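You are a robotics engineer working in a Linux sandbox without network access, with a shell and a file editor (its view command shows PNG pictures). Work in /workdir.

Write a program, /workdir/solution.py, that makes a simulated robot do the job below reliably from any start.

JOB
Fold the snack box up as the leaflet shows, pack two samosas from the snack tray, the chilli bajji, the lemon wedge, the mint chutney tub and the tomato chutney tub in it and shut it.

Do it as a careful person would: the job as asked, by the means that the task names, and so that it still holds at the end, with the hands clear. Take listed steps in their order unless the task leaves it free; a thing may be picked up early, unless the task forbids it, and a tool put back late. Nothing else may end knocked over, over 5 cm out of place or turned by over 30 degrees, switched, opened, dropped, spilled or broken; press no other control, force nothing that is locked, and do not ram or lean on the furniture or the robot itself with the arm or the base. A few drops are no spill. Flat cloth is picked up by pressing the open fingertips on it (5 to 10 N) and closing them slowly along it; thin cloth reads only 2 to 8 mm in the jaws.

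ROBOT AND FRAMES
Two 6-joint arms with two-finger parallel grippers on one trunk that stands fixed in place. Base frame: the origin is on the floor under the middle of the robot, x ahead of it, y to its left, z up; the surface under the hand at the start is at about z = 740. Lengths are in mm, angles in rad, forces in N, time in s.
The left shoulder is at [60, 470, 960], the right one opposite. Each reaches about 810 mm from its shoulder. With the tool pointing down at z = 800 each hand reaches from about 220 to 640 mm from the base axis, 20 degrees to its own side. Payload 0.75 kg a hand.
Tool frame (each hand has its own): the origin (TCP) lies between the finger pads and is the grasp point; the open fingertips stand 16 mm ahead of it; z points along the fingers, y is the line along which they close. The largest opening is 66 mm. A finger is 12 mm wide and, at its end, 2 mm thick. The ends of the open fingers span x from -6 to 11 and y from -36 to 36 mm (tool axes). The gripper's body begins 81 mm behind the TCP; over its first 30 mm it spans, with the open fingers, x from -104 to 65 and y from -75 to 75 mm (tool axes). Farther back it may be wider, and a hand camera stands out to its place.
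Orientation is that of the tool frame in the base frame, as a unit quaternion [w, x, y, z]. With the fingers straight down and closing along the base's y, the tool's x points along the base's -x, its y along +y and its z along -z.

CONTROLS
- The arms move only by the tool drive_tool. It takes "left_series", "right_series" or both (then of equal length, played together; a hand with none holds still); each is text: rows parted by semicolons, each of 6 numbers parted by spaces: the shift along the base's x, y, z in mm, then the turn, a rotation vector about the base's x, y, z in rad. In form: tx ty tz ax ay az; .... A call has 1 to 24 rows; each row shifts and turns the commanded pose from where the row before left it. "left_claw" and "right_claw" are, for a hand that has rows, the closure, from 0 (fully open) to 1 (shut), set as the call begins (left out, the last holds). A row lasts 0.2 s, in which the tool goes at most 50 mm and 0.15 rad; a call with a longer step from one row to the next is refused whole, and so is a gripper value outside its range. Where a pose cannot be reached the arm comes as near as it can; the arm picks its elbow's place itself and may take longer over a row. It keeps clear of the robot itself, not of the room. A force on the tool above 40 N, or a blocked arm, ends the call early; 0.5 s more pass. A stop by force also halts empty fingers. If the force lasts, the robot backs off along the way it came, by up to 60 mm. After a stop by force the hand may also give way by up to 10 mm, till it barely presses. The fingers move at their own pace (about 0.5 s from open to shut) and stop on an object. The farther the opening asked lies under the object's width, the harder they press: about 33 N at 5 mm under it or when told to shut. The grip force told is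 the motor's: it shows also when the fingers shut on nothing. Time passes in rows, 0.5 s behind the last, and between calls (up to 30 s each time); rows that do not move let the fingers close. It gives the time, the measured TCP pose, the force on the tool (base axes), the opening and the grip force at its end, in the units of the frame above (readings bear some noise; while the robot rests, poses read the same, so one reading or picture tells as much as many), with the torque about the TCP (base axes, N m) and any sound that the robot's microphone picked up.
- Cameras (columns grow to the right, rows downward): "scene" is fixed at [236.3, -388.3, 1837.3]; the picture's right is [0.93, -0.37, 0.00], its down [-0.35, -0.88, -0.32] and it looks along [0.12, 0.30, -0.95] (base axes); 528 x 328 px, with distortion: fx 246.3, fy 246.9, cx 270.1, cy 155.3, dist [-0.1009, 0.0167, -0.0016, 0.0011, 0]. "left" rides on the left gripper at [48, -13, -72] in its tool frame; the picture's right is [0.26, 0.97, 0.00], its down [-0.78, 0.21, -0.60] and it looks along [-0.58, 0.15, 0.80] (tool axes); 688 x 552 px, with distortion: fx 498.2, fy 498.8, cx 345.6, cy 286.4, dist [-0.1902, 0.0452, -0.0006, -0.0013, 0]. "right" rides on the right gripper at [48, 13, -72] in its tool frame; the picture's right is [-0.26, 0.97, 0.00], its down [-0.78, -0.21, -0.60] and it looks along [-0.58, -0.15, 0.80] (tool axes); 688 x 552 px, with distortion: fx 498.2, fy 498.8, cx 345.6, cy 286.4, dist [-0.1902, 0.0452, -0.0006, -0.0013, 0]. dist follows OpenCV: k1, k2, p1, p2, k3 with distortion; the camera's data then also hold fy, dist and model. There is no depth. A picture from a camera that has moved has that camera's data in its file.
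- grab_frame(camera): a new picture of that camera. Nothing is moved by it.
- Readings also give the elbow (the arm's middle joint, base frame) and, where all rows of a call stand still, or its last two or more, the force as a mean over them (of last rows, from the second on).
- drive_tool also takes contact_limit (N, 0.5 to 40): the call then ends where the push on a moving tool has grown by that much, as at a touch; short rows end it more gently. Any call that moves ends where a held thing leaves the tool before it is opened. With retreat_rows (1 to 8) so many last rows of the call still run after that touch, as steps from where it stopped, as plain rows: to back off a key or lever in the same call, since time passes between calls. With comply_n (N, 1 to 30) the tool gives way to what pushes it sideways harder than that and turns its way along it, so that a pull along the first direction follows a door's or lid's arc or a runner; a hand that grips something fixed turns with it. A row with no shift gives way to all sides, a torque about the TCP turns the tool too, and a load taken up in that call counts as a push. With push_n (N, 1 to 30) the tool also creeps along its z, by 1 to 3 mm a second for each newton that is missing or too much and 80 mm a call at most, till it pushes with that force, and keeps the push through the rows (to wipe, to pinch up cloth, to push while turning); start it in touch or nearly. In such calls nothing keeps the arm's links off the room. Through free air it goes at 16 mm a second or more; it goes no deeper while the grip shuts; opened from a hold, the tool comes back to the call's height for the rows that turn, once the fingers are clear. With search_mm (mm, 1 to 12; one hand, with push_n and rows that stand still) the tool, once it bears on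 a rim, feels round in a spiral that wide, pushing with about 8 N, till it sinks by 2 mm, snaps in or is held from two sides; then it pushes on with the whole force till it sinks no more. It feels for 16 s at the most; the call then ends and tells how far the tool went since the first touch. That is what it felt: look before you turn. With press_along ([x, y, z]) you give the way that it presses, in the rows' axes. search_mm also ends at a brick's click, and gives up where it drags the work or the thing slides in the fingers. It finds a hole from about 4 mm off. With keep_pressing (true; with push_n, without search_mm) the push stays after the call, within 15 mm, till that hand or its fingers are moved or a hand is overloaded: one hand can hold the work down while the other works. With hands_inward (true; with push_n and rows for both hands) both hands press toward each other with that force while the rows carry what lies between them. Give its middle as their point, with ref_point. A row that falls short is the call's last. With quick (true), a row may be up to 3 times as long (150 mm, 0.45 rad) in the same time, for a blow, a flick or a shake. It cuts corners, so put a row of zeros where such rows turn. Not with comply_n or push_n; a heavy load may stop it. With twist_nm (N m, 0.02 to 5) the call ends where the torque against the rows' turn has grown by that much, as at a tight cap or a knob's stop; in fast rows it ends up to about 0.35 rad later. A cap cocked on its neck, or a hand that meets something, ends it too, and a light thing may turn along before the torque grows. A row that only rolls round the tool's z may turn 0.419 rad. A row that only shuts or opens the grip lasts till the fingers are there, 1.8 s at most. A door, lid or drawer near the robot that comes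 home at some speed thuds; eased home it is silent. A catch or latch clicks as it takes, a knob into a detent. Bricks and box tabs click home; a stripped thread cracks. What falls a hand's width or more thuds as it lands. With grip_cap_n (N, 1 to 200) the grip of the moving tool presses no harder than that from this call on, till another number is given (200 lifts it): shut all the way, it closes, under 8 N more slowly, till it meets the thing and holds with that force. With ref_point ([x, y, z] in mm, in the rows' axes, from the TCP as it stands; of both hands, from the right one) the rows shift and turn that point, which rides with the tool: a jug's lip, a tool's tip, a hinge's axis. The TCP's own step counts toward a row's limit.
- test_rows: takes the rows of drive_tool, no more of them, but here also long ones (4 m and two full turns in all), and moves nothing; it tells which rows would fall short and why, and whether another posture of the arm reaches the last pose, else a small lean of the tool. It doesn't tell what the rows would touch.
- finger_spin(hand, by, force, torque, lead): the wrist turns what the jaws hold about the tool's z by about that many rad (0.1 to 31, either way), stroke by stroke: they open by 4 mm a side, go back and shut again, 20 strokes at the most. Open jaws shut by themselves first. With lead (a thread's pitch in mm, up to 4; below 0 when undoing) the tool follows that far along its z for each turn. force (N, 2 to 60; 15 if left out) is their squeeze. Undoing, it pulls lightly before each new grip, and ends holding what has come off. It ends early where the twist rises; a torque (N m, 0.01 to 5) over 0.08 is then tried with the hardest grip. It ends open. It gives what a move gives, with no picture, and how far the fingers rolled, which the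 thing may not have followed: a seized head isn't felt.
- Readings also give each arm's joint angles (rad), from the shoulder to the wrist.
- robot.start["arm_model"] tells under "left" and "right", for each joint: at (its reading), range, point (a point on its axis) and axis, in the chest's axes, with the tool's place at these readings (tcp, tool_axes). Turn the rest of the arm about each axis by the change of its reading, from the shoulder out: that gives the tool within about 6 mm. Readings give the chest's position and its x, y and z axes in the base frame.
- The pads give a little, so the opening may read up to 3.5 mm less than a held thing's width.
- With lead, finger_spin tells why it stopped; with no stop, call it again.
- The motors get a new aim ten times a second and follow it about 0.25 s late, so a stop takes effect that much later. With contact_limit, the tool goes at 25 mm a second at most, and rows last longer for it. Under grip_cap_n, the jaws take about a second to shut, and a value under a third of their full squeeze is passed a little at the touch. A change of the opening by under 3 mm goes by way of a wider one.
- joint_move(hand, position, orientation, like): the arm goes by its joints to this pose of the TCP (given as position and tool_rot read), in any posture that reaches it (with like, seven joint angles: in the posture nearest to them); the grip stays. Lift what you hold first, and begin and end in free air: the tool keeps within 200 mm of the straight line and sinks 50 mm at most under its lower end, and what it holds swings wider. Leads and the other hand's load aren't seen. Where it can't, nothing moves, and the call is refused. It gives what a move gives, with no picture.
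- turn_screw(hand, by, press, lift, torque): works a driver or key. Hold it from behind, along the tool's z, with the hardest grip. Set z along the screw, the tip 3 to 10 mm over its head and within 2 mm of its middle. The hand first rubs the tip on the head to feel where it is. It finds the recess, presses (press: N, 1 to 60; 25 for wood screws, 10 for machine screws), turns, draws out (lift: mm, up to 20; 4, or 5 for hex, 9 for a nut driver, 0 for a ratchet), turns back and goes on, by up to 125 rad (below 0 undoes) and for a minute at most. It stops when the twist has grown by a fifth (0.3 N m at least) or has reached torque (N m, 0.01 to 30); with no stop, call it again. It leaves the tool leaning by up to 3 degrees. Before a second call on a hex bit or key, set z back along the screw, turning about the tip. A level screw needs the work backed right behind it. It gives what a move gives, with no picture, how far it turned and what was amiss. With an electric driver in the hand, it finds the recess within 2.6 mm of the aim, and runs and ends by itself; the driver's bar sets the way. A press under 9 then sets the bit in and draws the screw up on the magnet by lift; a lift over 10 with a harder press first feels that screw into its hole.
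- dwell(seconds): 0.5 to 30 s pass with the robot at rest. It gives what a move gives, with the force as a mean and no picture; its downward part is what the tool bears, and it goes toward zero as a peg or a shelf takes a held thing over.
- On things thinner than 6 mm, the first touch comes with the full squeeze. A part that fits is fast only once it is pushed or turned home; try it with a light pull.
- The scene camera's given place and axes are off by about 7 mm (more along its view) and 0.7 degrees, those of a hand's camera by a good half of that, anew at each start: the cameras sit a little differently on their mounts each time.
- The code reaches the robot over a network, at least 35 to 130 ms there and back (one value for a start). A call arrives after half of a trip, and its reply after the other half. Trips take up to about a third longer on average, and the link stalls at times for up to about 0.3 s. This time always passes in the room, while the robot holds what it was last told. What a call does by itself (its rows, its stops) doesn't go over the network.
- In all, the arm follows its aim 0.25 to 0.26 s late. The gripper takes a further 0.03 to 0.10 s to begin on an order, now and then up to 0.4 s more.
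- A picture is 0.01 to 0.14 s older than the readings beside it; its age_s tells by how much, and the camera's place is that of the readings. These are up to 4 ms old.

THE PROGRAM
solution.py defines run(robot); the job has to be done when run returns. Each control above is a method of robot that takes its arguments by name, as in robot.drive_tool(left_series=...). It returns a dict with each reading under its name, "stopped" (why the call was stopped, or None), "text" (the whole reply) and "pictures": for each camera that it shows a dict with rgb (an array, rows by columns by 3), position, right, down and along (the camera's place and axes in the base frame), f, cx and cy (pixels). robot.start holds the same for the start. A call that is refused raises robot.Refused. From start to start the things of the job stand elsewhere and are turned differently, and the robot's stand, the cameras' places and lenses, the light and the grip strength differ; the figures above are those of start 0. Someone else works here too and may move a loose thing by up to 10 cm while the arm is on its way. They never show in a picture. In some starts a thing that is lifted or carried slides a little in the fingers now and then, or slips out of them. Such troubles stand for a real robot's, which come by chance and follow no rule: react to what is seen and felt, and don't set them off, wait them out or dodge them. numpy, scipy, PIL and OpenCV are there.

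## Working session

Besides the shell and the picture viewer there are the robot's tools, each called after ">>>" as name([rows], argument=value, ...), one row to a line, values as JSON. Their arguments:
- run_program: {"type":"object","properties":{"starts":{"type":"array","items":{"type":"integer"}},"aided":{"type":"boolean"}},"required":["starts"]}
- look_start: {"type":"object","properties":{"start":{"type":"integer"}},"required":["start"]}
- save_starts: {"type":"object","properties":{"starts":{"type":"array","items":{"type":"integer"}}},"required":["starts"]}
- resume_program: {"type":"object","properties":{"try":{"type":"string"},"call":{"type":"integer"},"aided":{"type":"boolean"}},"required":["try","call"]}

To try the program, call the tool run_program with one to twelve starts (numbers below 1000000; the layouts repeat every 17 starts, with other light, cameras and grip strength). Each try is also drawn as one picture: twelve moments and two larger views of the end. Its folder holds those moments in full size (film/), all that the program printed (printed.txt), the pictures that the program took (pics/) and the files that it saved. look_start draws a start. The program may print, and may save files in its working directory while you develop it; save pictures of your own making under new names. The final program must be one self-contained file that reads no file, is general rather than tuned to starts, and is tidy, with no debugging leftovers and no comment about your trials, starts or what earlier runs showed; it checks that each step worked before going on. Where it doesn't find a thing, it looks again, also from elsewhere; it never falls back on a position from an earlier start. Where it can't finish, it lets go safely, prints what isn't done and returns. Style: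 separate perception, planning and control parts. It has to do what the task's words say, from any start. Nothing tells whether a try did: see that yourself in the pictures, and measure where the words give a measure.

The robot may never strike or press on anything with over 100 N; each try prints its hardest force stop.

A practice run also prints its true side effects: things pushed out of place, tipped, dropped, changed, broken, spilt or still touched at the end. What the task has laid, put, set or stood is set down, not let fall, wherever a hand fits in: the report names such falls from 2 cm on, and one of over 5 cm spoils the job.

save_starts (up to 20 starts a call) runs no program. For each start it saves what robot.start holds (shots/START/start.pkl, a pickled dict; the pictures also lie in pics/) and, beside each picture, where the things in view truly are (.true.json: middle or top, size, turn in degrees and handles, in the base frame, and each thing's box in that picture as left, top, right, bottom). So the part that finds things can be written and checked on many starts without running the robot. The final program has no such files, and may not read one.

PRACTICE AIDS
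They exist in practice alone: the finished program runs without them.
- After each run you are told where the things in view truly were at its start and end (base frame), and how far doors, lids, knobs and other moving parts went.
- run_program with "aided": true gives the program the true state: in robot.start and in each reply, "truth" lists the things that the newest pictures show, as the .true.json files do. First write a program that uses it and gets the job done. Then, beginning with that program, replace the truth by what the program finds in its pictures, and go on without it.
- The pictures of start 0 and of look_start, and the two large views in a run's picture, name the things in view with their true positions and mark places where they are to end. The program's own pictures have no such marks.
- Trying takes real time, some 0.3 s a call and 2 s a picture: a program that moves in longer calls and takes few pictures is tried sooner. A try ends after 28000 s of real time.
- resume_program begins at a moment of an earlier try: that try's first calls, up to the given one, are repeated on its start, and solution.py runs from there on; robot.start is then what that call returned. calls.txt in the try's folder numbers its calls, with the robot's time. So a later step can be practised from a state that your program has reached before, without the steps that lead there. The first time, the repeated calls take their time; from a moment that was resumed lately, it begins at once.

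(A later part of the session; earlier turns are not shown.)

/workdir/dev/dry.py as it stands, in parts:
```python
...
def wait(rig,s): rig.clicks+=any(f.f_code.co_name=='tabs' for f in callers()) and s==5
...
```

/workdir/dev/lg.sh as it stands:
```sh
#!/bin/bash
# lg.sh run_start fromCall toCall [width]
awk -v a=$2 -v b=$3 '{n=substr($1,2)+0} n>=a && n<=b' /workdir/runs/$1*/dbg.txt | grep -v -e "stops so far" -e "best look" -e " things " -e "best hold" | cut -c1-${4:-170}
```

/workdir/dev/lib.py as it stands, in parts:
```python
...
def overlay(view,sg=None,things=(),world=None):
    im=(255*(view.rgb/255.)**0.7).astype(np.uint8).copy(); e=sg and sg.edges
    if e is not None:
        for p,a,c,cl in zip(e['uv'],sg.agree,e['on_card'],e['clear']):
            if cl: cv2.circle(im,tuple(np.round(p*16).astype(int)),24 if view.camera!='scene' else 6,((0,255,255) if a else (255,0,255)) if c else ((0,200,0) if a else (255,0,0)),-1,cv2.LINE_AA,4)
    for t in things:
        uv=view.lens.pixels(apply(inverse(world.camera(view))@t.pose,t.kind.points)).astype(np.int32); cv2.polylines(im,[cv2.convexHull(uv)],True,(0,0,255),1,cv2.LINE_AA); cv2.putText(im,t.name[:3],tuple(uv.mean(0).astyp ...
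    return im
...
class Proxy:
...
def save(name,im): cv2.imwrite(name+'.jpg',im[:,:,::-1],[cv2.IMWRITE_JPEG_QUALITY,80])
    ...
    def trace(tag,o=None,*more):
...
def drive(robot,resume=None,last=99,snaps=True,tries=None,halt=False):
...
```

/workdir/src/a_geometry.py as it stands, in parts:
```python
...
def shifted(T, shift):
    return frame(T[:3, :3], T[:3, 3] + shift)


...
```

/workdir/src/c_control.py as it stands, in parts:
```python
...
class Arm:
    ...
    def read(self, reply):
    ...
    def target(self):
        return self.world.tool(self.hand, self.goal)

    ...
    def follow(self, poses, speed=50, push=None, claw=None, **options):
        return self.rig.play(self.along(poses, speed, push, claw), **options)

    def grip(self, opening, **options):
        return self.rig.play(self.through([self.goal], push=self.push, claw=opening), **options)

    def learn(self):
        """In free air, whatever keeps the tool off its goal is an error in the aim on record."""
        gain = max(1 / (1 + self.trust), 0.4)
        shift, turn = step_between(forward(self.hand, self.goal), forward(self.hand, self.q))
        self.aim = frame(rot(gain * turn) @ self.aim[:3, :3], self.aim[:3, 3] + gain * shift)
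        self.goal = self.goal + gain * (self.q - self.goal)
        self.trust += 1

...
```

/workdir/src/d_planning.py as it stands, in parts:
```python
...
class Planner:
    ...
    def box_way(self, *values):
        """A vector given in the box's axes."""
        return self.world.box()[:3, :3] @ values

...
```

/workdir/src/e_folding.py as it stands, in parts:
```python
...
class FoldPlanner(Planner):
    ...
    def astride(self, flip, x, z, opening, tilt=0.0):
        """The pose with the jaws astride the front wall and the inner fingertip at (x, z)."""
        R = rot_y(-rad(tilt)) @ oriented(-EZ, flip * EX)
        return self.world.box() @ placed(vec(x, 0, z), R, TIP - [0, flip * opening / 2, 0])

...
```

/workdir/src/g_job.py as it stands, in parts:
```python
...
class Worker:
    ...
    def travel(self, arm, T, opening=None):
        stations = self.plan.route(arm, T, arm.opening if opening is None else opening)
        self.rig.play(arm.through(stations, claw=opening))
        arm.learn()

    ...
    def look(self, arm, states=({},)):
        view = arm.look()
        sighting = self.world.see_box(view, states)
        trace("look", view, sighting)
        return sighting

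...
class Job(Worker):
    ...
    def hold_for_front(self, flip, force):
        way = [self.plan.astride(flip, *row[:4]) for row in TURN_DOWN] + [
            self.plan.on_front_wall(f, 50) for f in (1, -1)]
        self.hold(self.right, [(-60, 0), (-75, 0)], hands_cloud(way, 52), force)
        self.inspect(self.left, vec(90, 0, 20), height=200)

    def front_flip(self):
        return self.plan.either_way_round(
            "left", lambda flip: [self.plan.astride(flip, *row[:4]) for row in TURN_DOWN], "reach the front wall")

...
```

```bash
cd /workdir; cat src/c_control.py; sed -n 1,200p src/a_geometry.py
```

```text
# ======================================================================================
# Control
# ======================================================================================

STIFFNESS = vec(76, 265, 227, 33, 60, 10.4)          # of the joints, N m per rad
SAG = rad([0, 0.168, 0.205, 0.8, 0.765, 0])         # per N m of the arm's weight
PLAY = rad([0.29, 0.093, 0.4, 0.1, 0.05, 0.2])      # how far a joint trails its aim by friction
PLAY_UNDER_LOAD = rad([0, 0.092, 0, 0, 0, 0])       # and how that grows, per N m
ROW_TIME, MOST_ROWS = 0.2, 24


def joint_loads(hand, q, push):
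    """Torques on the joints from the arm's weight, and from exerting push at the fingertips."""
    T, points, axes = arm_chain(hand, q)
    top, elbow, wrist = points[1:4]
    masses = [(0.79, top + (elbow - top) * 0.62, 2), (0.32, elbow + (wrist - elbow) * 0.35, 3),
              (0.41, elbow + (wrist - elbow) * 0.83, 4), (0.715, wrist + T[:3, 2] * 99, 6)]
    weight = np.zeros(6)
    for mass, centre, joints in masses:
        weight[:joints] -= 9.81e-3 * mass * np.cross(axes, centre - points)[:joints, 2]
    return weight, -(np.cross(apply(T, TIP) - points, push) * axes).sum(1) / 1000


class Arm:
    """Leads one soft arm along true poses, making up for its joints' sag, friction and errors."""

    def __init__(self, rig, hand):
        self.rig, self.world, self.hand = rig, rig.world, hand
        self.read(rig.robot.start)
        self.start_afresh()

    def start_afresh(self, sagged=False):
        """At the start and after any stop the motors aim at where the arm was, before it sagged."""
        weight = joint_loads(self.hand, self.q, np.zeros(3))[0] * sagged
        droop = np.sign(weight) * np.maximum(0, (SAG - PLAY_UNDER_LOAD) * abs(weight) - PLAY)
        self.goal = self.q.copy()                   # where the joints should be
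        self.aim = forward(self.hand, self.q - droop)   # what the motors were last told
        self.push = np.zeros(3)                     # force that the fingertips should exert
        self.trend = np.sign(droop)                 # the way each joint last went
        self.trust = 0                              # how often the aim has been checked

    def read(self, reply):
        hand = self.hand
        w, x, y, z = reply[hand + "_tool_rot"]
        angles = np.delete(np.array(reply[hand + "_joint angles"], float), 2)
        T = frame(Rotation.from_quat([x, y, z, w]).as_matrix(), reply[hand + "_position"])
        q = joints_for(hand, T)
        self.q = angles if q is None or abs(q - angles).max() > 0.2 else q
        self.opening = float(reply[hand + "_gripper_width"])
        self.squeeze = float(reply[hand + "_grip_force"])

    def pose(self):
        return self.world.tool(self.hand, self.q)

    def target(self):
        return self.world.tool(self.hand, self.goal)

    def tip(self):
        return apply(self.pose(), TIP)

    def lag(self):
        """How far the fingertips are from where they should be."""
        return apply(self.target(), TIP) - self.tip()

    def exerted(self):
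        """The force that the fingertips exert, reckoned from how far the joints trail."""
        J = np.array([joint_loads(self.hand, self.q, e)[1] / STIFFNESS for e in np.eye(3)]).T
        return self.push + np.linalg.lstsq(J, self.q - self.goal, rcond=None)[0]

    def through(self, stations, speed=200, push=None, claw=None):
        """A move through joint readings; push is a force, or one for each station."""
        pushes = np.broadcast_to(np.zeros(3) if push is None else push, (len(stations), 3))
        states, cost = [np.r_[self.goal, self.push]], [0.0]
        T = forward(self.hand, self.goal)
        for state in np.c_[np.array(stations), pushes]:
            first = states[-1]
            for u in np.linspace(0, 1, int(abs(state - first)[:6].max() / 0.03) + 2)[1:]:
                states.append(first + (state - first) * u)
                change = states[-1] - states[-2]
                before, T = T, forward(self.hand, states[-1][:6])
                shift, turn = step_between(before, T)
                cost.append(cost[-1] + 1e-6 + max(
                    np.linalg.norm(shift) / (speed * ROW_TIME),
                    np.linalg.norm(turn) / min(0.12, 0.03 + speed * 0.0008),
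                    abs(change[:6]).max() / 0.16, np.linalg.norm(change[6:]) / 3.0))
        return Move(self, np.array(states), np.array(cost), claw, speed > 45)

    def along(self, poses, speed=50, push=None, claw=None):
        """A move through true poses in straight lines."""
        stations, pushes = [], []
        wanted = np.broadcast_to(np.zeros(3) if push is None else push, (len(poses), 3))
        before, first = self.target(), self.push
        for T, last in zip(poses, wanted):
            shift, turn = step_between(before, T)
            count = int(max(np.linalg.norm(shift) / 12, np.linalg.norm(turn) / 0.08)) + 1
            for u in np.linspace(0, 1, count + 1)[1:]:
                stations.append(self.world.readings_for(self.hand, blend(before, T, u)))
                pushes.append(first + (last - first) * u)
            before, first = T, last
        if any(q is None for q in stations):
            raise Trouble("a pose is out of the %s arm's reach" % self.hand)
        return self.through(stations, speed, np.array(pushes), claw)

    def row(self, q, push):
        """The row that brings the joints to q with this push."""
        weight, load = joint_loads(self.hand, q, push)
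        before = joint_loads(self.hand, self.goal, self.push)[1]
        play = PLAY + PLAY_UNDER_LOAD * abs(weight + load)
        change = q - self.goal - (load - before) / STIFFNESS
        self.trend = np.clip(self.trend + change / (0.1 * play), -1, 1)
        aim = forward(self.hand, q - SAG * weight - load / STIFFNESS + self.trend * play)
        row = np.concatenate(step_between(self.aim, aim))
        self.aim, self.goal, self.push = aim, q, push
        return " ".join("%.5f" % v for v in row)

    def follow(self, poses, speed=50, push=None, claw=None, **options):
        return self.rig.play(self.along(poses, speed, push, claw), **options)

    def grip(self, opening, **options):
        return self.rig.play(self.through([self.goal], push=self.push, claw=opening), **options)

    def learn(self):
        """In free air, whatever keeps the tool off its goal is an error in the aim on record."""
        gain = max(1 / (1 + self.trust), 0.4)
        shift, turn = step_between(forward(self.hand, self.goal), forward(self.hand, self.q))
        self.aim = frame(rot(gain * turn) @ self.aim[:3, :3], self.aim[:3, 3] + gain * shift)
        self.goal = self.goal + gain * (self.q - self.goal)
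        self.trust += 1

    def settle(self, T, within=1.0, tries=3):
        """Bring the tool to a pose in free air."""
        for _ in range(tries):
            self.learn()
            if np.linalg.norm(self.tip() - apply(T, TIP)) < within:
                break
            self.follow([T], 40)

    def look(self):
        picture = self.rig.robot.grab_frame(camera=self.hand)["pictures"][self.hand]
        q = joints_for(self.hand, given_camera_pose(picture) @ inverse(nominal_mount(self.hand)))
        return View(self.hand, picture, self.q if q is None else q, self.opening)


class Move:
    """Joint goals and pushes of one arm, with the number of rows that each may be reached in."""

    def __init__(self, arm, states, cost, claw, brisk):
        self.arm, self.states, self.cost, self.claw, self.brisk = arm, states, cost, claw, brisk

    def row(self, share):
        state = np.array([np.interp(share * self.cost[-1], self.cost, c) for c in self.states.T])
        return self.arm.row(state[:6], state[6:])

    def rest(self):
        """What is left of the move from where the arm stands."""
        left = self.states[abs(self.states[:, :6] - self.arm.q).max(1).argmin():]
        return self.arm.through(left[:, :6], 45, left[:, 6:], self.claw)


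class Rig:
    """Both arms."""

    def __init__(self, robot, world):
        self.robot, self.world = robot, world
        self.arms = {hand: Arm(self, hand) for hand in HANDS}
        self.clicks = 0                 # how many have been heard

    def note(self, reply):
        for arm in self.arms.values():
            arm.read(reply)
        self.clicks += sum(line.count("click") for line in reply["text"].split("\n") if "heard" in line)

    def wait(self, seconds):
        self.note(self.robot.dwell(seconds=seconds))

    def play(self, *moves, carrying=False, **options):
        """Play moves together; brisk ones begin and end softly.

        Card that slides out of the jaws ends nothing, unless the hand is carrying it.
        """
        count = int(np.ceil(max(move.cost[-1] for move in moves)))
        marks = np.arange(1.0, count + 1)
        if count > 1 and any(move.brisk for move in moves):
            marks = np.r_[0.35, marks[:-1], count - vec(0.45, 0.15, 0)]
        for move in moves:
            if move.claw is not None:
                options[move.arm.hand + "_claw"] = float(np.clip(1 - move.claw / OPEN, 0, 1))
        for chunk in np.array_split(marks / count, -(-len(marks) // MOST_ROWS)):
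            series = {move.arm.hand + "_series": ";".join(move.row(share) for share in chunk)
                      for move in moves}
            reply = self.robot.drive_tool(**series, **options)
            self.note(reply)
            if reply["stopped"] or "short by" in reply["text"]:
                holds = [arm.through([arm.goal], push=arm.push) for arm in self.arms.values()
                         if arm.push.any() and all(arm is not move.arm for move in moves)]
                for arm in self.arms.values():
                    arm.start_afresh(sagged=not arm.push.any())
                if "left the tool" in reply["text"] and not carrying:
                    for hold in holds:
                        self.play(hold.rest())
                    return self.play(*(move.rest() for move in moves), carrying=True, **options)
                raise Trouble("an arm was held up (%s)" % (reply["stopped"] or "out of reach"))
"""Fold a roll-end snack box, pack it and shut it with two soft arms.

The file has five parts: geometry (arms, cameras, the box), perception, control,
planning (poses and paths) and the job itself.  Lengths are in mm, angles in rad
unless a name or a comment says degrees.
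"""
from contextlib import contextmanager, suppress
from functools import cache, partial
from itertools import product

import cv2
import numpy as np
from scipy.ndimage import map_coordinates
from scipy.optimize import least_squares
from scipy.spatial import ConvexHull, cKDTree
from scipy.spatial.transform import Rotation

# ======================================================================================
# Geometry
# ======================================================================================

HANDS = ("left", "right")
SIDE = {"left": -1, "right": 1}
OTHER = {"left": "right", "right": "left"}
TABLE_Z = 740.0
EX, EY, EZ = np.eye(3)
NOTHING = np.zeros((0, 3))
rad = np.radians


class Trouble(Exception):
    """A step that could not be done."""


def vec(*values):
    return np.array(values, float)


def unit(v):
    return np.asarray(v, float) / np.linalg.norm(v)


def wrap(angle):
    return (angle + np.pi) % (2 * np.pi) - np.pi


def rot_y(a):
    c, s = np.cos(a), np.sin(a)
    return np.array([[c, 0, s], [0, 1.0, 0], [-s, 0, c]])


def rot_z(a):
    c, s = np.cos(a), np.sin(a)
    return np.array([[c, -s, 0], [s, c, 0], [0, 0, 1.0]])


def rot(rotvec):
    return cv2.Rodrigues(np.asarray(rotvec, float))[0]


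def rotvec(R):
    return Rotation.from_matrix(R).as_rotvec()


def oriented(z, y):
    """Tool axes with the fingers along z, closing as nearly along y as can be."""
    z = unit(z)
    y = unit(y - z * (z @ y))
    return np.array([np.cross(y, z), y, z]).T


def frame(R=None, p=(0, 0, 0)):
    T = np.eye(4)
    if R is not None:
        T[:3, :3] = R
    T[:3, 3] = p
    return T


def inverse(T):
    return frame(T[:3, :3].T, -T[:3, :3].T @ T[:3, 3])


def apply(T, points):
    return np.asarray(points, float) @ T[:3, :3].T + T[:3, 3]


def shifted(T, shift):
    return frame(T[:3, :3], T[:3, 3] + shift)


def yaw_of(T):
    return np.arctan2(T[1, 0], T[0, 0])


def on_table(x, y, yaw):
    return frame(rot_z(yaw), (x, y, TABLE_Z))


def turned_about(point, turn):
    R = rot(turn)
    return frame(R, point - R @ point)


def step_between(A, B):
    """Shift and rotation vector, in base axes, that take pose A to pose B."""
    return B[:3, 3] - A[:3, 3], rotvec(B[:3, :3] @ A[:3, :3].T)


def blend(A, B, u):
    shift, turn = step_between(A, B)
    return frame(rot(turn * u) @ A[:3, :3], A[:3, 3] + shift * u)


# ---- arms ----------------------------------------------------------------------------

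UPPER_ARM = vec(60, 0, 300)
FOREARM = 300.0
WRIST_TO_TCP = 200.0
OPEN = 66.0                     # largest opening of the jaws
TIP = vec(3.5, 0, 16)           # the middle between the fingertips, in the tool frame


def shoulder(hand):
    return vec(60, -470 * SIDE[hand], 960)


def bearing_of(hand, point):
    """The direction in which a point lies from a shoulder."""
    return np.arctan2(*(point - shoulder(hand))[1::-1])


def arm_chain(hand, q):
    """Tool pose, and a point and the axis of each of the six joints."""
    s = SIDE[hand]
    waist = rot_z(s * q[0])
    upper = waist @ rot_y(q[1])
    fore = upper @ rot_y(q[2])
    rolled = fore @ rot_z(s * q[3])
    pitched = rolled @ rot_y(q[4])
    R = pitched @ rot_z(s * q[5])
    top = shoulder(hand)
    elbow = top + upper @ UPPER_ARM
    wrist = elbow + fore[:, 2] * FOREARM
    points = np.array([top, top, elbow, wrist, wrist, wrist])
    axes = np.array([s * EZ, waist[:, 1], waist[:, 1], s * fore[:, 2], rolled[:, 1],
                     s * pitched[:, 2]])
    return frame(R, wrist + R[:, 2] * WRIST_TO_TCP), points, axes


def forward(hand, q):
    return arm_chain(hand, q)[0]


def joints_for(hand, T):
    """Joint angles for a tool pose (elbow up, wrist not flipped), or None out of reach."""
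    s = SIDE[hand]
    wrist = T[:3, 3] - WRIST_TO_TCP * T[:3, 2] - shoulder(hand)
    heading, out = np.arctan2(wrist[1], wrist[0]), np.hypot(wrist[0], wrist[1])
    upper, skew = np.linalg.norm(UPPER_ARM), np.arctan2(UPPER_ARM[0], UPPER_ARM[2])
    c = (wrist @ wrist - upper ** 2 - FOREARM ** 2) / (2 * upper * FOREARM)
    if abs(c) > 1:
        return None
    bend = np.arccos(c)
    lift = np.arctan2(out, wrist[2]) - np.arctan2(FOREARM * np.sin(bend), upper + FOREARM * c)
    M = (rot_z(heading) @ rot_y(lift + bend)).T @ T[:3, :3]
    return vec(s * heading, lift - skew, bend + skew, s * np.arctan2(M[1, 2], M[0, 2]),
               np.arccos(np.clip(M[2, 2], -1, 1)), s * np.arctan2(M[2, 1], -M[2, 0]))


# ---- hands ---------------------------------------------------------------------------

def block(x, y, z):
    return np.array([(a, b, c) for a in x for b in y for c in z], float)


FINGER = vec((8.7, 0, 16), (8.7, 2, 16), (-1, 0, 16), (-1, 2, 16), (17, 4, -24), (17, 19.5, -24),
             (-21, 5.5, -40), (-21, 26, -40), (-30, 8, -62), (15, 30, -48))
CARRIAGE = block((-25, 25), (6, 32), (-72, -46))
PALM = [block((-19, 19), (-75, 75), (-95, -72)), block((-37, 31), (-40, 40), (-95, -72)),
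        block((-65, 20), (-22, 22), (-135, -95)), block((-116, -65), (-24, 24), (-135, -93)),
        block((20, 65), (-24, 24), (-92, -66)), block((-32, 32), (-32, 32), (-225, -130))]
HULLS = [np.unique(ConvexHull(piece).equations.round(6), axis=0) for piece in [FINGER, CARRIAGE] + PALM]
Q_LOW = vec(-3.0, -1.75, 0.14, -2.9, 0.25, -3.0)
Q_HIGH = vec(3.0, 1.17, 3.0, 2.9, 2.1, 3.0)


def hand_corners(opening):
    jaw = np.vstack([FINGER, CARRIAGE]) + [0, opening / 2, 0]
    return np.vstack([jaw, jaw * [1, -1, 1]] + PALM)


def hand_distances(T, opening, points):
    """Least distances, a little short near corners and 40 at most, to the fingers and to the rest."""
    local = apply(inverse(T), points)
    local = local[(abs(local - [-25, 0, -105]) < [131, 115, 161]).all(1)]
    jaw = np.c_[local[:, 0], abs(local[:, 1]) - opening / 2, local[:, 2]]
    gaps = [(hull[:, :3] @ (jaw if i < 2 else local).T + hull[:, 3:]).max(0).min(initial=40.0)
            for i, hull in enumerate(HULLS)]
    return gaps[0], min(gaps[1:])
```

```bash
cd /workdir; sed -n 324,442p src/g_job.py; sed -n 200,403p src/a_geometry.py
```

```text
    def lift_by_edge(self, arm, bite, rows, back_rows, seconds):
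        poses, forces = self.plan.edge_stroke(bite, rows)
        arm.follow(poses[1:], 40, forces[1:])
        trace("lifted", arm)
        self.rig.wait(seconds)
        poses, forces = self.plan.edge_stroke(bite, back_rows)
        arm.follow(poses, 50, forces)


class Job(Worker):
    """The steps, in the leaflet's order.  Each does what is still to do of it, and checks it."""

    def steps(self):
        return [("find the blank", self.calibrate),
                ("find the things to pack", self.survey),
                ("fold the near side up", self.first_side),
                ("fold both sides up", self.sides),
                ("turn the front ears in", self.front_ears),
                ("fold the front wall up and over", self.front_wall),
                ("turn the inner wall down", self.inner_wall),
                ("press the inner wall's tabs home", self.tabs),
                ("turn the back ears in", self.back_ears),
                ("fold the back wall up", self.back_wall),
                ("fold the lid's wings and flap in", self.wings_and_flap),
                *(("pack a " + slot[0], partial(self.pack, index)) for index, slot in enumerate(SLOTS_IN_BOX)),
                ("shut the lid", self.shut)]

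    def stands(self, name, degrees):
        return self.world.angle(name) > rad(degrees)

    def require(self, name, degrees):
        if not self.stands(name, degrees):
            raise Trouble("the %s stands at only %.0f degrees" % (name, np.degrees(self.world.angle(name))))

    # ---- first look round ------------------------------------------------------------

    def fly(self, poses):
        """Take both hands, well above everything, to their poses."""
        self.rig.play(*(arm.through([self.world.readings_for(hand, poses[hand])], claw=OPEN)
                        for hand, arm in self.arms.items()))
        for arm in self.arms.values():
            arm.learn()

    def calibrate(self):
        """Find the blank, and from it and the fingers' outlines the errors of arms and cameras."""
        world = self.world
        aside = {hand: frame(leaning(0.0), (300, -400 * SIDE[hand], 1060)) for hand in HANDS}
        self.fly(aside)
        for arm in self.arms.values():
            world.see_fingers(arm.look())
        scenes = [self.overlook(), View("scene", self.robot.start["pictures"]["scene"])]
        fit, place = find_box(world, scenes[0], rad(np.arange(0, 360, 3)))
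        trace("blank", fit)
        world.put_box(place, [8, 8, 0.04])
        world.see_box(scenes[0])
        self.plan.leaflet = find_leaflet(world, scenes)
        x, y = np.clip(place[:2, 3], (390, -60), (450, 60))
        failed = 0
        for dx, dy, z, *angles in CALIBRATION:
            heading, lean, roll = rad(angles)
            self.fly({hand: frame(leaning(s * heading, lean, s * roll), (x + dx, y - s * dy, z))
                      for hand, s in SIDE.items()})
            failed += sum(self.look(arm).fails() for arm in self.arms.values())
        self.fly(aside)
        if failed > 2:
            raise Trouble("the blank cannot be made out")

    def survey(self):
        plan = self.plan
        for arm in self.arms.values():
            self.note_things(arm.look())
        self.look_for_missing()
        food = [thing for thing in plan.things if thing.kind is not TUB]
        middle = np.mean([thing.place() for thing in food], 0)
        plan.tray = find_tray(self.world, [self.look_over(middle + shift, 340) for shift in (-40 * EY, 40 * EY)], food)
        trace("tray", plan.tray[:2, 3], np.degrees(yaw_of(plan.tray)), plan.leaflet[:2, 3])
        self.park(self.left, self.right)

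    # ---- the sides -------------------------------------------------------------------

    def first_side(self):
        """With nothing to grip on the flat blank, crease its far side by lifting the near edge,
        so that this edge stays off the table; then scoop it up and bend the near wall in the jaws."""
        plan, world, s = self.plan, self.world, self.plan.near()
        near, far, bite = side_wall(s), side_wall(-s), plan.fork()
        if self.stands(near, 12):
            return
        self.make_room(plan.blank_place, self.drag_blank)
        holder, arm = (self.left, self.right)[::s]
        self.states = [{near: rad(a), far: rad(b)} for a, b in ((0, 0), (0, 15), (35, 15))]
        raised = box_cloud(plan.tilted(rad(36)))
        way = [plan.prising(PRISE_ANGLE)] + plan.scoop_stroke()[0][-1:]
        self.hold(holder, [(plan.prise_place() + ahead, -114 * s) for ahead in (15, 28)],
                  np.vstack([raised[raised[:, 2] > TABLE_Z + 14], hands_cloud(way, OPEN)]), -24 * EZ)
        self.travel(arm, shifted(plan.prising(0, 9), 25 * EZ), OPEN)
        self.look(arm)
        arm.follow([shifted(plan.prising(0, 7), 8 * EZ), plan.prising(0, 5)], 25, [np.zeros(3), -1.5 * EZ])
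        self.rig.play(arm.along([plan.prising(0, -1)], 20, plan.box_way(0, -9 * s, -2)),
                      holder.along([holder.target()], push=plan.box_way(0, 3 * s, -24)))
        poses, forces = plan.prise_stroke(0, PRISE_ANGLE)
        arm.follow(poses, 30, forces)
        trace("prised", arm)
        self.rig.wait(2)
        poses, forces = plan.prise_stroke(PRISE_ANGLE, rad(5))
        arm.follow(poses, 60, np.array(forces) * np.linspace(1, 0.6, len(forces))[:, None])
        self.rig.play(arm.along([plan.prising(rad(5), 12)], 30), holder.along([holder.target()], push=-24 * EZ))
        poses, forces = plan.scoop_stroke()
        arm.follow([shifted(poses[0], 12 * EZ)], 60)
        arm.learn()
        trace("edge", arm, "snap")
        arm.follow(poses[:2], 30, forces[:2])
        arm.follow(poses[2:], 60, forces[2:])
        for opening in (OPEN, 40, bite.opening - 1):
            poses, forces = plan.fork_stroke(max(opening, bite.opening))
            arm.follow(poses[:1], 50, forces[0], opening)
        trace("forked", arm, "snap")
        self.let_go(holder, distance=50)
        self.park(holder)
    return gaps[0], min(gaps[1:])


def body_clearance(T, opening):
    """How far the hand stays from the space that the robot keeps free round its own base."""
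    corners = apply(T, hand_corners(opening))
    return np.maximum(corners[:, 0] - 185, corners[:, 2] - 828).min()


# ---- cameras -------------------------------------------------------------------------

class Lens:
    def __init__(self, picture):
        self.focal = vec(picture["f"], picture.get("fy", picture["f"]))
        self.centre = vec(picture["cx"], picture["cy"])
        self.dist = np.asarray(picture.get("dist", np.zeros(5)), float)
        self.size = vec(*picture["rgb"].shape[1::-1])
        self.field = np.linalg.norm(self.rays([[0, 0], self.size])[:, :2], axis=1).max()

    def pixels(self, Q):
        """Pixels of points given in the camera's frame."""
        depth = np.maximum(Q[..., 2], 1e-3)
        x, y = Q[..., 0] / depth, Q[..., 1] / depth
        k1, k2, p1, p2, k3 = self.dist
        r2 = np.minimum(x * x + y * y, 2.5)
        scale = 1 + r2 * (k1 + r2 * (k2 + r2 * k3))
        u = x * scale + 2 * p1 * x * y + p2 * (r2 + 2 * x * x)
        v = y * scale + 2 * p2 * x * y + p1 * (r2 + 2 * y * y)
        return np.stack([u, v], -1) * self.focal + self.centre

    def rays(self, pixels):
        K = np.array([[self.focal[0], 0, self.centre[0]], [0, self.focal[1], self.centre[1]],
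                      [0, 0, 1]])
        flat = cv2.undistortPointsIter(np.asarray(pixels, float).reshape(-1, 1, 2), K, self.dist,
                                       None, None, (cv2.TERM_CRITERIA_COUNT, 15, 0))[:, 0]
        return np.c_[flat, np.ones(len(flat))]

    def shows(self, Q, margin=4):
        uv = self.pixels(Q)
        return ((Q[..., 2] > 10) & (np.hypot(Q[..., 0], Q[..., 1]) < self.field * Q[..., 2])
                & (uv > margin).all(-1) & (uv < self.size - 1 - margin).all(-1))


def given_camera_pose(picture):
    u, _, v = np.linalg.svd(np.array([picture["right"], picture["down"], picture["along"]]).T)
    return frame(u @ v, picture["position"])


# ---- the box -------------------------------------------------------------------------
# Box frame: origin on the table under the middle of the floor panel, x toward the front
# (the double wall), z up.  A name ending in + or - is the panel on that side in y.

CARD = 2.9
HALF = 96.6                     # from the middle of the floor to its creases
WALL = 48.2


class Panel:
    """A flat piece of the blank; its outline begins and ends at its crease."""

    def __init__(self, parent, outline, creased=()):
        self.parent = parent
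        self.outline = np.array(outline, float)
        self.creased = creased          # outline segments that carry another panel
        a, b = self.outline[0], self.outline[-1]
        self.pivot = np.r_[(a + b) / 2, CARD / 2]
        along = np.r_[unit(b - a), 0]
        out = np.cross(EZ, along)
        self.out = out * np.sign(out[:2] @ (self.outline.mean(0) - a))
        self.axis = np.cross(self.out, EZ)


def _both_halves(half):
    return list(half) + [(x, -y) for x, y in reversed(half)]


def _blank():
    panels = {
        "floor": Panel(None, _both_halves([(-HALF, HALF), (HALF, HALF)]), (0, 1, 2)),
        "front": Panel("floor", _both_halves([(HALF, HALF), (144.6, HALF)]), (1,)),
        "top": Panel("front", _both_halves([(144.6, 94), (151.5, 94)]), (1,)),
        "inner": Panel("top", _both_halves([(151.5, 94), (195.4, 91.1), (195.4, 69),
                                            (198.3, 67.5), (198.3, 36.5), (195.4, 35)])),
        "back": Panel("floor", _both_halves([(-HALF, HALF), (-144.8, HALF)]), (1,)),
        "lid": Panel("back", _both_halves([(-144.8, 92.1), (-327.9, 92.1)]), (0, 1, 2)),
        "flap": Panel("lid", _both_halves([(-327.9, 87), (-366.9, 75.4)])),
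    }
    for sign, s in (("+", 1), ("-", -1)):
        def mirrored(points):
            return [(x, s * y) for x, y in points]
        panels["side" + sign] = Panel("floor", mirrored(
            [(93.3, HALF), (93.3, 144.9), (-93.3, 144.9), (-93.3, HALF)]), (0, 2))
        panels["front ear" + sign] = Panel("side" + sign, mirrored(
            [(93.3, 98.5), (151.2, 98.5), (151.2, 133), (131.3, 142.9), (93.3, 142.9)]))
        panels["back ear" + sign] = Panel("side" + sign, mirrored(
            [(-93.3, 99), (-150.3, 99), (-150.3, 132.8), (-130, 142.9), (-93.3, 142.9)]))
        panels["wing" + sign] = Panel("lid", mirrored(
            [(-151.5, 92.1), (-153.2, 98.2), (-158.8, 107.3), (-168, 116), (-180, 123.6),
             (-195.3, 132), (-305.7, 132), (-321.1, 92.1)]))
    return panels


PANELS = _blank()
CREASES = [name for name in PANELS if name != "floor"]
SLOTS = [np.array([(85.7, 34 * s), (90.2, 34 * s), (90.2, 70 * s), (85.7, 70 * s)])
         for s in (1, -1)]


def panel_frames(base, angles):
    """For each panel, the transform from its flat place in the box frame to where it is."""
    frames = {"floor": base}
    for name in CREASES:
        panel = PANELS[name]
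        frames[name] = frames[panel.parent] @ turned_about(panel.pivot,
                                                           panel.axis * angles.get(name, 0.0))
    return frames


def side_wall(sign):
    return "side+" if sign > 0 else "side-"


def lineage(name):
    return [] if name == "floor" else [name] + lineage(PANELS[name].parent)


def inside_polygon(points, polygon):
    a, b = polygon, np.roll(polygon, -1, 0)
    x, y = points[:, :1], points[:, 1:2]
    rise = np.where(b[:, 1] == a[:, 1], 1e-9, b[:, 1] - a[:, 1])
    cross = a[:, 0] + (y - a[:, 1]) * (b[:, 0] - a[:, 0]) / rise
    return (((a[:, 1] > y) != (b[:, 1] > y)) & (x < cross)).sum(1) % 2 == 1


def ray_hits(frames, origin, directions):
    """Distances, in units of each direction, to every panel (inf where it is missed)."""
    hits = np.full((len(frames), len(directions)), np.inf)
    for i, (name, T) in enumerate(frames.items()):
        start = apply(inverse(T), origin)
        d = directions @ T[:3, :3]
        face = CARD if start[2] > CARD / 2 else 0.0
        t = (face - start[2]) / np.where(abs(d[:, 2]) < 1e-9, 1e-9, d[:, 2])
        ok = (t > 0) & inside_polygon(start[:2] + d[:, :2] * t[:, None], PANELS[name].outline)
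        hits[i, ok] = t[ok]
    return hits


# ---- the things to pack --------------------------------------------------------------
# A thing's frame has its origin under its middle; the jaws close on it along y.

def _ring(radius, z, count=24):
    turn = np.arange(count) * 2 * np.pi / count
    return np.c_[radius * np.cos(turn), radius * np.sin(turn), np.full(count, z)]


BALL = np.vstack([_ring(np.cos(a), np.sin(a), 16) for a in rad([-90, -60, -30, 0, 30, 60, 90])])


class Kind:
    """A convex shape, with where and how it is gripped."""

    def __init__(self, parts, ways, width, grip, low):
        points = np.vstack(parts)
        hull = ConvexHull(points)
        self.points = points[hull.vertices]
        shares = vec(*[(a, b, 8 - a - b) for a in range(9) for b in range(9 - a)]) / 8
        skin = (shares @ points[hull.simplices]).reshape(-1, 3)
        self.skin = skin[np.unique(skin // 8, axis=0, return_index=True)[1]]
        self.ways = ways                # in how many turns it looks the same (0: in all)
        self.width = width              # between the jaws
        self.grip = vec(0, *grip)       # the point midway between the jaws' contacts
        self.low = low                  # how far above its foot the fingers end


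SAMOSA, BAJJI, LEMON = "samosa", "chilli bajji", "lemon wedge"
MINT, TOMATO = "mint chutney tub", "tomato chutney tub"
TUB = Kind([_ring(21, 0), _ring(25, 25), _ring(25, 31)], 0, 50.0, (0, 22), 8.0)
KINDS = {
    SAMOSA: Kind([4.5 * BALL + corner for corner in
                  [*_ring(28, 4.5, 3) @ rot_z(np.pi / 2).T, vec(0, 0, 32.5)]], 3, 51.0, (7, 4.5), 0.0),
    BAJJI: Kind([BALL * [r, r, 0.9 * r] + [x, 0, 12.5] for x, r in
                 ((-37, 7), (-22, 12), (0, 14), (22, 12), (37, 7))], 2, 28.0, (0, 12), 2.5),
    LEMON: Kind([BALL[(BALL[:, 1:] > -1e-6).all(1)] * [28, 23, 23] - [0, 11.5, 0]], 1, 23.0, (0, 5), 0.0),
    MINT: TUB,
    TOMATO: TUB,
}
NUMBER = {SAMOSA: 2, BAJJI: 1, LEMON: 1, MINT: 1, TOMATO: 1}
TRAY = vec(270, 140, 12)
LEAFLET = vec(193, 420, 265)            # a tent of card: depth, width, height


class Thing:
    def __init__(self, name, pose, misfit=0.0, whole=1.0):
        self.name, self.kind, self.pose = name, KINDS[name], pose
        self.misfit, self.whole = misfit, whole

    def place(self):
        return self.pose[:3, 3]

    def cloud(self):
        return apply(self.pose, self.kind.skin)

    def distance(self, other):
        return np.linalg.norm((self.place() - other.place())[:2])
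```

```bash
cd /workdir; ls runs | tail -20; dev/lg.sh 052_start2 137 186 200
```

```text
041_start2
041_start3
041_start4
041_start5
041_start6
041_start7
041_start9
042_start8
043_start8
044_start8
045_start8
046_start8
047_start8
048_start8
049_start8
050_start8
051_start8
052_start0
052_start2
052_start7
[137] ==== STEP 5 fold the front wall up and over wall 458 cpu 9
[137] best make room for the work room 9 cost 0.00
[137] best get under the blank's end room 20 cost 0.00
[139] look l 126/139 at 398 21 87 err -0.7 1.4 -0.3  | 
[140] best take hold of the box room 16 cost 0.25
[142] look l 36/40 at 398 21 87 err -0.9 1.3 -0.2  | 
[146] pinch r [-67. 101.  21.] lag [-0.7 -0.1  0.2] ex [-2.  1.  2.] w 1.8 sq 33
[148] under l [162.  -1.  23.] lag [-1.7  0.7  0.3] ex [-1. -0. -2.] w 66.1 sq 0
[149] hold r [-68.  97.  21.] lag [-0.  -0.6  0.5] ex [  2.   1. -20.] w 1.8 sq 33
[151] lifted l [34. -0. 38.] lag [-6.6  0.4  0.5] ex [  1.  -2. -11.] w 65.7 sq 0
[160] look l 118/133 at 399 22 87 err 0.4 2.0 0.3 f=53 top=50 inner=2 side+=82 | inner=12 top=56 f=49 Rside=85
[161] ==== STEP 6 turn the inner wall down wall 526 cpu 11
[161] best reach the front wall room 39 cost 0.00
[163] hold r [-59.  -0.   7.] lag [-0.9  0.4 -2.7] ex [  0.   0. -22.] w 0.1 sq 26
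[165] look l 83/96 at 399 23 87 err -0.2 2.0 0.3 top=56 inner=7 | 
[167] turn l [161.  -1.  79.] lag [ 0.2  0.7 -0.7] ex [ 0.  0. -0.] w 52.1 sq 0
[168] turn l [110.   1.  74.] lag [-0.1 -0.9  1.7] ex [-1.  0.  1.] w 51.9 sq 0
[169] turn l [86.  1. 59.] lag [-2.6 -1.2  2.6] ex [-1. -0. -1.] w 51.7 sq 0
[170] turn l [84.  0. 48.] lag [-4.4 -0.   2.4] ex [ 1. -0. -5.] w 52.1 sq 0
[171] turn l [87. -0. 36.] lag [-5.5  0.1  2.4] ex [  1.  -0. -11.] w 52.1 sq 0
[172] turn l [89.  0. 24.] lag [-4.7 -0.4  2.8] ex [ 1. -1. -8.] w 46.6 sq 1
[173] turn l [87.  0. 21.] lag [-1.8 -0.3  0.6] ex [ 3.  1. -4.] w 36.9 sq 1
[174] turn l [86.  1. 21.] lag [ 1.6 -0.6 -3.4] ex [ 2. -1. -5.] w 27.7 sq 0
[175] turn l [86.  0. 21.] lag [ 6.3 -0.4 -4.7] ex [ 3. -1. -1.] w 23.1 sq 20
[176] turn l [87.  0. 23.] lag [ 6.7 -0.2 -6.9] ex [ 1. -1. -2.] w 18.4 sq 27
[177] doubled l [89. -0. 22.] lag [ 4.7  0.1 -6.4] ex [ 1. -1. -5.] w 14.6 sq 22
[182] look l 82/107 at 399 21 87 err -0.7 3.1 0.1 f=83 top=70 inner=109 lid=2 | inner=60 Lside=86 f=52
[186] ==== STEP 7 press the inner wall's tabs home wall 607 cpu 12
[186] best reach the front wall room 39 cost 0.00
[186] best press on the front wall room 40 cost 0.00
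```

```bash
cd /workdir; grep -l "doubled" runs/*/dbg.txt; for r in $(grep -l "doubled" runs/*/dbg.txt); do echo $r; grep -n "doubled" $r | cut -c1-150; done
```

```text
runs/045_start8/dbg.txt
runs/052_start0/dbg.txt
runs/052_start2/dbg.txt
runs/052_start7/dbg.txt
runs/045_start8/dbg.txt
30:[196] doubled l [90. -2. 21.] lag [ 3.9  1.7 -5.4] ex [ 1.  0. -4.] w 10.8 sq 31
runs/052_start0/dbg.txt
155:[261] doubled l [90. -0. 23.] lag [ 3.4  0.3 -7.5] ex [ 2.  0. -5.] w 10.6 sq 31
runs/052_start2/dbg.txt
105:[177] doubled l [89. -0. 22.] lag [ 4.7  0.1 -6.4] ex [ 1. -1. -5.] w 14.6 sq 22
runs/052_start7/dbg.txt
125:[202] doubled l [89. -0. 21.] lag [ 5.2  0.3 -5.2] ex [ 3.  1. -1.] w 17.8 sq 20
183:[246] doubled l [95. -1. 16.] lag [-0.9  0.9 -0.7] ex [-0.  0. -1.] w 0.0 sq 19
212:[263] doubled l [93. -2. 18.] lag [ 1.   1.7 -2.3] ex [ 2.  1. -0.] w 0.2 sq 19
241:[280] doubled l [93. -2. 17.] lag [ 0.8  2.1 -1.4] ex [2. 2. 1.] w 0.0 sq 20
270:[297] doubled l [94. -1. 17.] lag [-0.2  0.7 -1. ] ex [ 0.  1. -0.] w 0.1 sq 20
320:[329] doubled l [94.  0. 16.] lag [-0.2 -0.  -0.3] ex [1. 1. 1.] w 0.0 sq 20
349:[346] doubled l [94.  0. 15.] lag [-0.1 -0.2  0.4] ex [0. 0. 0.] w 0.0 sq 21
378:[363] doubled l [94.  1. 14.] lag [-0.6 -1.   1.7] ex [1. 1. 2.] w 0.1 sq 20
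407:[380] doubled l [95.  1. 14.] lag [-0.8 -1.   1.3] ex [1. 1. 2.] w 0.1 sq 21
457:[412] doubled l [95.  1. 14.] lag [-1.2 -1.   1.3] ex [-1. -1.  1.] w 0.2 sq 20
486:[429] doubled l [97.  1. 11.] lag [-3.3 -1.3  4.6] ex [-1.  0.  3.] w 0.1 sq 20
515:[446] doubled l [95.  1. 13.] lag [-1.6 -1.3  2.3] ex [0. 0. 2.] w 0.0 sq 21
544:[463] doubled l [95. -0. 14.] lag [-1.6  0.1  1.3] ex [0. 0. 1.] w 0.0 sq 21
```

```bash
cd /workdir; dev/lg.sh 045_start8 179 230 200; echo; dev/lg.sh 052_start0 236 300 200
```

```text
[179] ==== STEP 6 turn the inner wall down wall 103 cpu 3
[179] best reach the front wall room 40 cost 0.00
[182] hold r [-60.   1.   4.] lag [ 0.  -1.3 -0.1] ex [  1.  -0. -20.] w 0.0 sq 26
[184] look l 70/83 at 388 19 88 err -1.4 -0.5 -0.1 top=55 inner=5 | 
[186] turn l [161.  -1.  79.] lag [-0.1  0.9 -1. ] ex [ 0.  1. -0.] w 52.1 sq 0
[187] turn l [109.   1.  76.] lag [ 0.8 -0.6 -0. ] ex [ 0.  1. -0.] w 51.8 sq 0
[188] turn l [84.  1. 62.] lag [-1.4 -0.8  0.2] ex [-1. -1. -4.] w 51.8 sq 0
[189] turn l [84.  1. 50.] lag [-4.  -0.8  0.1] ex [-0. -1. -7.] w 51.9 sq 0
[190] turn l [83.  1. 44.] lag [-2.3 -0.5 -5.9] ex [ -2.  -4. -20.] w 51.6 sq 0
[191] turn l [81.  0. 42.] lag [  3.   -0.2 -15.3] ex [ -3.  -6. -26.] w 46.0 sq 0
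[192] turn l [78.  0. 36.] lag [  6.8  -0.1 -14.5] ex [  0.  -4. -19.] w 36.8 sq 3
[193] turn l [89. -1. 19.] lag [-1.2  1.4 -1.7] ex [ 3.  0. -2.] w 27.6 sq 1
[194] turn l [87. -1. 20.] lag [ 4.5  1.2 -3.7] ex [3. 0. 0.] w 21.7 sq 10
[195] turn l [88. -2. 21.] lag [ 5.8  1.6 -5.4] ex [ 2.  1. -1.] w 16.4 sq 9
[196] doubled l [90. -2. 21.] lag [ 3.9  1.7 -5.4] ex [ 1.  0. -4.] w 10.8 sq 31
[201] look l 55/90 at 389 15 88 err -5.2 -0.5 -0.5 f=88 top=70 inner=109 | top=70 Rside=88 Lside=88 f=90 inner=108
[206] ==== STEP 7 press the inner wall's tabs home wall 178 cpu 4
[206] best reach the front wall room 40 cost 0.00
[206] best press on the front wall room 40 cost 0.00
[209] hold r [-61.   1.   4.] lag [ 0.6 -1.4  0.2] ex [ -3.   0. -22.] w 0.0 sq 26
[211] look l 72/83 at 391 15 88 err -5.0 -1.5 -0.7 side+=84 | 
[215] outward l [111.   0.  10.] lag [-5.7 -0.   5. ] ex [15.  1. -4.] w 39.0 sq 11
[216] snap | inner=106 top=74
[223]    ! heard: click, click
[224] latch l [90.  1. 50.] lag [-1.1 -0.5 -0.3] ex [ -0.   0. -26.] w 0.1 sq 26
[225] snap | top=91 inner=88

[243] look l 118/122 at 382 11 90 err 2.0 3.9 0.8 f=54 top=52 inner=3 | inner=12 top=56 f=49
[244] ==== STEP 6 turn the inner wall down wall 742 cpu 15
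[244] best reach the front wall room 40 cost 0.00
[247] hold r [-61.   2.   4.] lag [ 0.7 -1.7 -0.1] ex [  1.  -1. -21.] w 0.2 sq 25
[249] look l 84/87 at 382 11 90 err 2.2 3.6 0.7 top=56 inner=7 | 
[251] turn l [162.  -1.  80.] lag [-1.2  0.9 -2.3] ex [-1. -0. -3.] w 51.8 sq 0
[252] turn l [110.   1.  76.] lag [ 0.4 -0.7 -0.1] ex [-1. -0. -1.] w 51.5 sq 0
[253] turn l [84.  1. 60.] lag [-1.2 -0.5  1.8] ex [ 1.  1. -1.] w 51.4 sq 0
[254] turn l [83.  0. 48.] lag [-3.1 -0.3  2.4] ex [ 2.  0. -4.] w 51.9 sq 0
[255] turn l [84.  0. 37.] lag [-3.1 -0.2  1.2] ex [  1.  -0. -11.] w 51.6 sq 0
[256] turn l [87.  1. 24.] lag [-2.9 -0.7  3.2] ex [ 3.  0. -6.] w 46.0 sq 1
[257] turn l [87.  0. 20.] lag [-1.9 -0.4  1.4] ex [ 4.  1. -3.] w 36.6 sq 1
[258] turn l [86.  1. 20.] lag [ 1.6 -0.7 -2.8] ex [ 3. -0. -3.] w 28.7 sq 1
[259] turn l [85.  1. 21.] lag [ 6.7 -0.6 -5.1] ex [ 4.  0. -1.] w 22.8 sq 18
[260] turn l [87.  0. 23.] lag [ 6.7 -0.4 -7.6] ex [ 2.  0. -2.] w 17.2 sq 17
[261] doubled l [90. -0. 23.] lag [ 3.4  0.3 -7.5] ex [ 2.  0. -5.] w 10.6 sq 31
[266] look l 76/100 at 383 11 90 err 1.9 3.4 0.6 f=88 top=70 inner=109 side+=84 | top=54 inner=61 Rside=86 Lside=86 f=53
[271] ==== STEP 7 press the inner wall's tabs home wall 814 cpu 16
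[271] best reach the front wall room 40 cost 0.00
[271] best press on the front wall room 40 cost 0.00
[274] hold r [-61.   1.   4.] lag [ 1.2 -0.9  0.1] ex [ -1.  -1. -24.] w 0.2 sq 26
[276] look l 74/97 at 383 11 89 err 1.8 3.8 0.5 side-=83 | 
[278]    ! stopped in row 8 (left hand): the force on the tool passed its limit at 51 N (the readings are from after the stop); the commanded pose is now the mea
[278] TROUBLE an arm was held up (stopped in row 8 (left hand): the force on the tool passed its limit at 51 N (the readings are from after the stop); the commanded pose is now the measured one)
[290] look l 155/187 at 385 13 89 err 3.1 2.4 0.3 side+=82 | inner=63 top=51 Rside=84 Lside=84
[293] look r 107/128 at 385 11 89 err 1.1 1.6 0.3 top=68 fear+=96 fear-=94 | 
[294] best reach the front wall room 39 cost 0.00
[294] best press on the front wall room 40 cost 0.00
[297] hold r [-61.  -1.   4.] lag [ 0.8  0.5 -0.1] ex [ -2.   0. -23.] w 0.0 sq 26
[299] look l 77/93 at 385 21 89 err 12.7 1.6 0.2  | 
```

```bash
cd /workdir; cat dev/sh.py; cat dev/ed.py; cat > solution.py <<'E'
exec(open('/workdir/dev/lib.py').read())
def inner_wall(self):
    plan, arm = self.plan, self.left
    flip = self.front_flip()
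    self.hold_for_front(flip, -22 * EZ)
    self.travel(arm, plan.astride(flip, 135, 110, 52), 52)
    for x, z, opening, tilt, along, down in TURN_DOWN:
        arm.follow([plan.astride(flip, x, z, opening, tilt)], 40, plan.box_way(along, 0, down), opening)
        trace("turn", arm, "snap")
        if z == 78:
            arm.learn()
        if z < 30: save('%03dr'%self.robot.n, overlay(self.right.look()))
    arm.follow([arm.target()], claw=0)
    trace("doubled", arm, "snap")
    self.rig.wait(3)
    trace("doubled", arm, "snap")
    arm.grip(18); trace("open", arm, "snap")
    arm.grip(30); trace("open", arm, "snap")
    save('%03dr'%self.robot.n, overlay(self.right.look()))
    arm.follow([shifted(arm.target(), 75 * EZ)], 80); trace("up", arm, "snap")
    raise SystemError
Job.inner_wall=inner_wall
def run(robot): drive(robot, resume=('052_start2',6), snaps=True, halt=True)
E
```

```text
import sys,glob,cv2,numpy as np,os
# sh.py [run] cols scale names...
a=sys.argv[1:]
d=sorted(glob.glob('/workdir/runs/*'))[-1]
if not a[0].isdigit(): d=glob.glob('/workdir/runs/'+a.pop(0)[1:]+'*')[0]
cols=int(a[0]); sc=float(a[1]); ims=[]
for n in a[2:]:
    for f in sorted(glob.glob(d+'/'+n+('' if '.' in n else '.jpg'))):
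        i=cv2.resize(cv2.imread(f),None,fx=sc,fy=sc,interpolation=cv2.INTER_AREA if sc<1 else cv2.INTER_CUBIC); cv2.putText(i,os.path.basename(f)[:-4],(4,16),0,.55,(0,255,255),1,cv2.LINE_AA); ims.append(i)
H=max(i.shape[0] for i in ims);W=max(i.shape[1] for i in ims); S=np.zeros((H*-(-len(ims)//cols),W*cols,3),np.uint8)
for k,i in enumerate(ims): S[k//cols*H:k//cols*H+i.shape[0],k%cols*W:k%cols*W+i.shape[1]]=i
cv2.imwrite('/workdir/v/a.png',S); print(S.shape)
def sub(path, old, new, n=1):
    path='/workdir/src/'+path if '/' not in path else path
    s=open(path).read(); assert s.count(old)>=1, (path, old[:60]); open(path,'w').write(s.replace(old,new) if n==0 else s.replace(old,new,n))
def between(path, a, b, new):
    "replace from a (inclusive) up to b (exclusive)"
    path='/workdir/src/'+path if '/' not in path else path
    s=open(path).read(); i=s.index(a); j=s.index(b,i+len(a)); open(path,'w').write(s[:i]+new+s[j:])
```

>>> resume_program(try="052_start2", call=161, aided=true)

```text
start 2: the program ran to its end; ended at 466 s after 41 calls; force stops 0; side effects: snack box is still touched; picture: runs/053_start2/film.png
truly, at the start (base frame, mm): snack box middle [424.0, -28.0, 741.0], turned 170.0 degrees; samosa middle [589.0, 349.0, 762.0], turned -73.0 degrees; snack box inside top [423.0, -29.0, 743.0], turned 170.0 degrees; samosa middle [558.0, 410.0, 762.0], turned -133.0 degrees; chilli bajji middle [684.0, 313.0, 756.0], turned -43.0 degrees; lemon wedge middle [648.0, 268.0, 755.0], turned -33.0 degrees; mint chutney tub middle [380.0, -489.0, 755.0], turned -46.0 degrees; tomato chutney tub middle [504.0, -466.0, 755.0], turned -18.0 degrees; snack box right back ear middle [284.0, -125.0, 741.0], turned to 0.0 degrees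 (shut 90.0, open 0.0); snack box back wall middle [403.0, -147.0, 741.0], turned to -0.0 degrees (shut 90.0, open 0.0); snack box right side middle [305.0, -7.0, 741.0], turned to 0.0 degrees (shut 90.0, open 0.0); snack box right lid wing middle [273.0, -244.0, 741.0], turned to 0.0 degrees (shut 90.0, open 0.0); snack box lid middle [383.0, -260.0, 741.0], turned to 0.0 degrees (shut 90.0, open 0.0); snack box left back ear middle [521.0, -167.0, 741.0], turned to 0.0 degrees (shut 90.0, open 0.0); snack box left side middle [542.0, -49.0, 741.0], turned to 0.0 degrees (shut 90.0, open 0.0); snack box right front ear middle [326.0, 114.0, 741.0], turned to -0.0 degrees (shut 90.0, open 0.0)
truly, at the end (base frame, mm): snack box middle [409.0, 25.0, 741.0], turned 177.0 degrees; samosa middle [589.0, 349.0, 762.0], turned -73.0 degrees; snack box inside top [409.0, 23.0, 743.0], turned 177.0 degrees; samosa middle [558.0, 410.0, 762.0], turned -133.0 degrees; chilli bajji middle [684.0, 313.0, 756.0], turned -43.0 degrees; lemon wedge middle [648.0, 268.0, 755.0], turned -33.0 degrees; mint chutney tub middle [380.0, -489.0, 755.0], turned -46.0 degrees; snack box inner wall middle [414.0, 125.0, 791.0], turned to 61.3 degrees (shut 90.0, open 0.0); snack box back wall middle [403.0, -96.0, 742.0], turned to 0.2 degrees (shut 90.0, open 0.0); snack box wall top middle [416.0, 149.0, 783.0], turned to 54.6 degrees (shut 90.0, open 0.0); snack box front wall middle [415.0, 136.0, 761.0], turned to 52.9 degrees (shut 90.0, open 0.0); snack box left front ear middle [483.0, 116.0, 767.0], turned to 85.5 degrees (shut 90.0, open 0.0); snack box right back ear middle [302.0, -90.0, 765.0], turned to -7.0 degrees (shut 90.0, open 0.0); snack box right side middle [311.0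, 30.0, 766.0], turned to 86.2 degrees (shut 90.0, open 0.0); snack box left side middle [507.0, 20.0, 766.0], turned to 86.5 degrees (shut 90.0, open 0.0); snack box lid middle [397.0, -211.0, 742.0], turned to -0.2 degrees (shut 90.0, open 0.0)
truly, parts that move: snack box right back ear turns from 90 (shut) to 0 (open) degrees: 0 at the start, -19.1 to 0.1 on the way, -7 at the end; snack box back wall turns from 90 (shut) to 0 (open) degrees: -0 at the start, -0.4 to 10.8 on the way, 0.2 at the end; snack box right side turns from 90 (shut) to 0 (open) degrees: 0 at the start, 0 to 143 on the way, 86.2 at the end; snack box right lid wing turns from 90 (shut) to 0 (open) degrees: 0 at the start, 0 to 0.4 on the way, 0.3 at the end; snack box lid turns from 90 (shut) to 0 (open) degrees: 0 at the start, -0.2 to 0 on the way, -0.2 at the end; snack box left back ear turns from 90 (shut) to 0 (open) degrees: 0 at the start, -9.8 to 0.4 on the way, -0.7 at the end; snack box left side turns from 90 (shut) to 0 (open) degrees: 0 at the start, 0 to 139.2 on the way, 86.5 at the end; snack box right front ear turns from 90 (shut) to 0 (open) degrees: -0 at the start, -7.3 to 150.4 on the way, 86.9 at the end
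```

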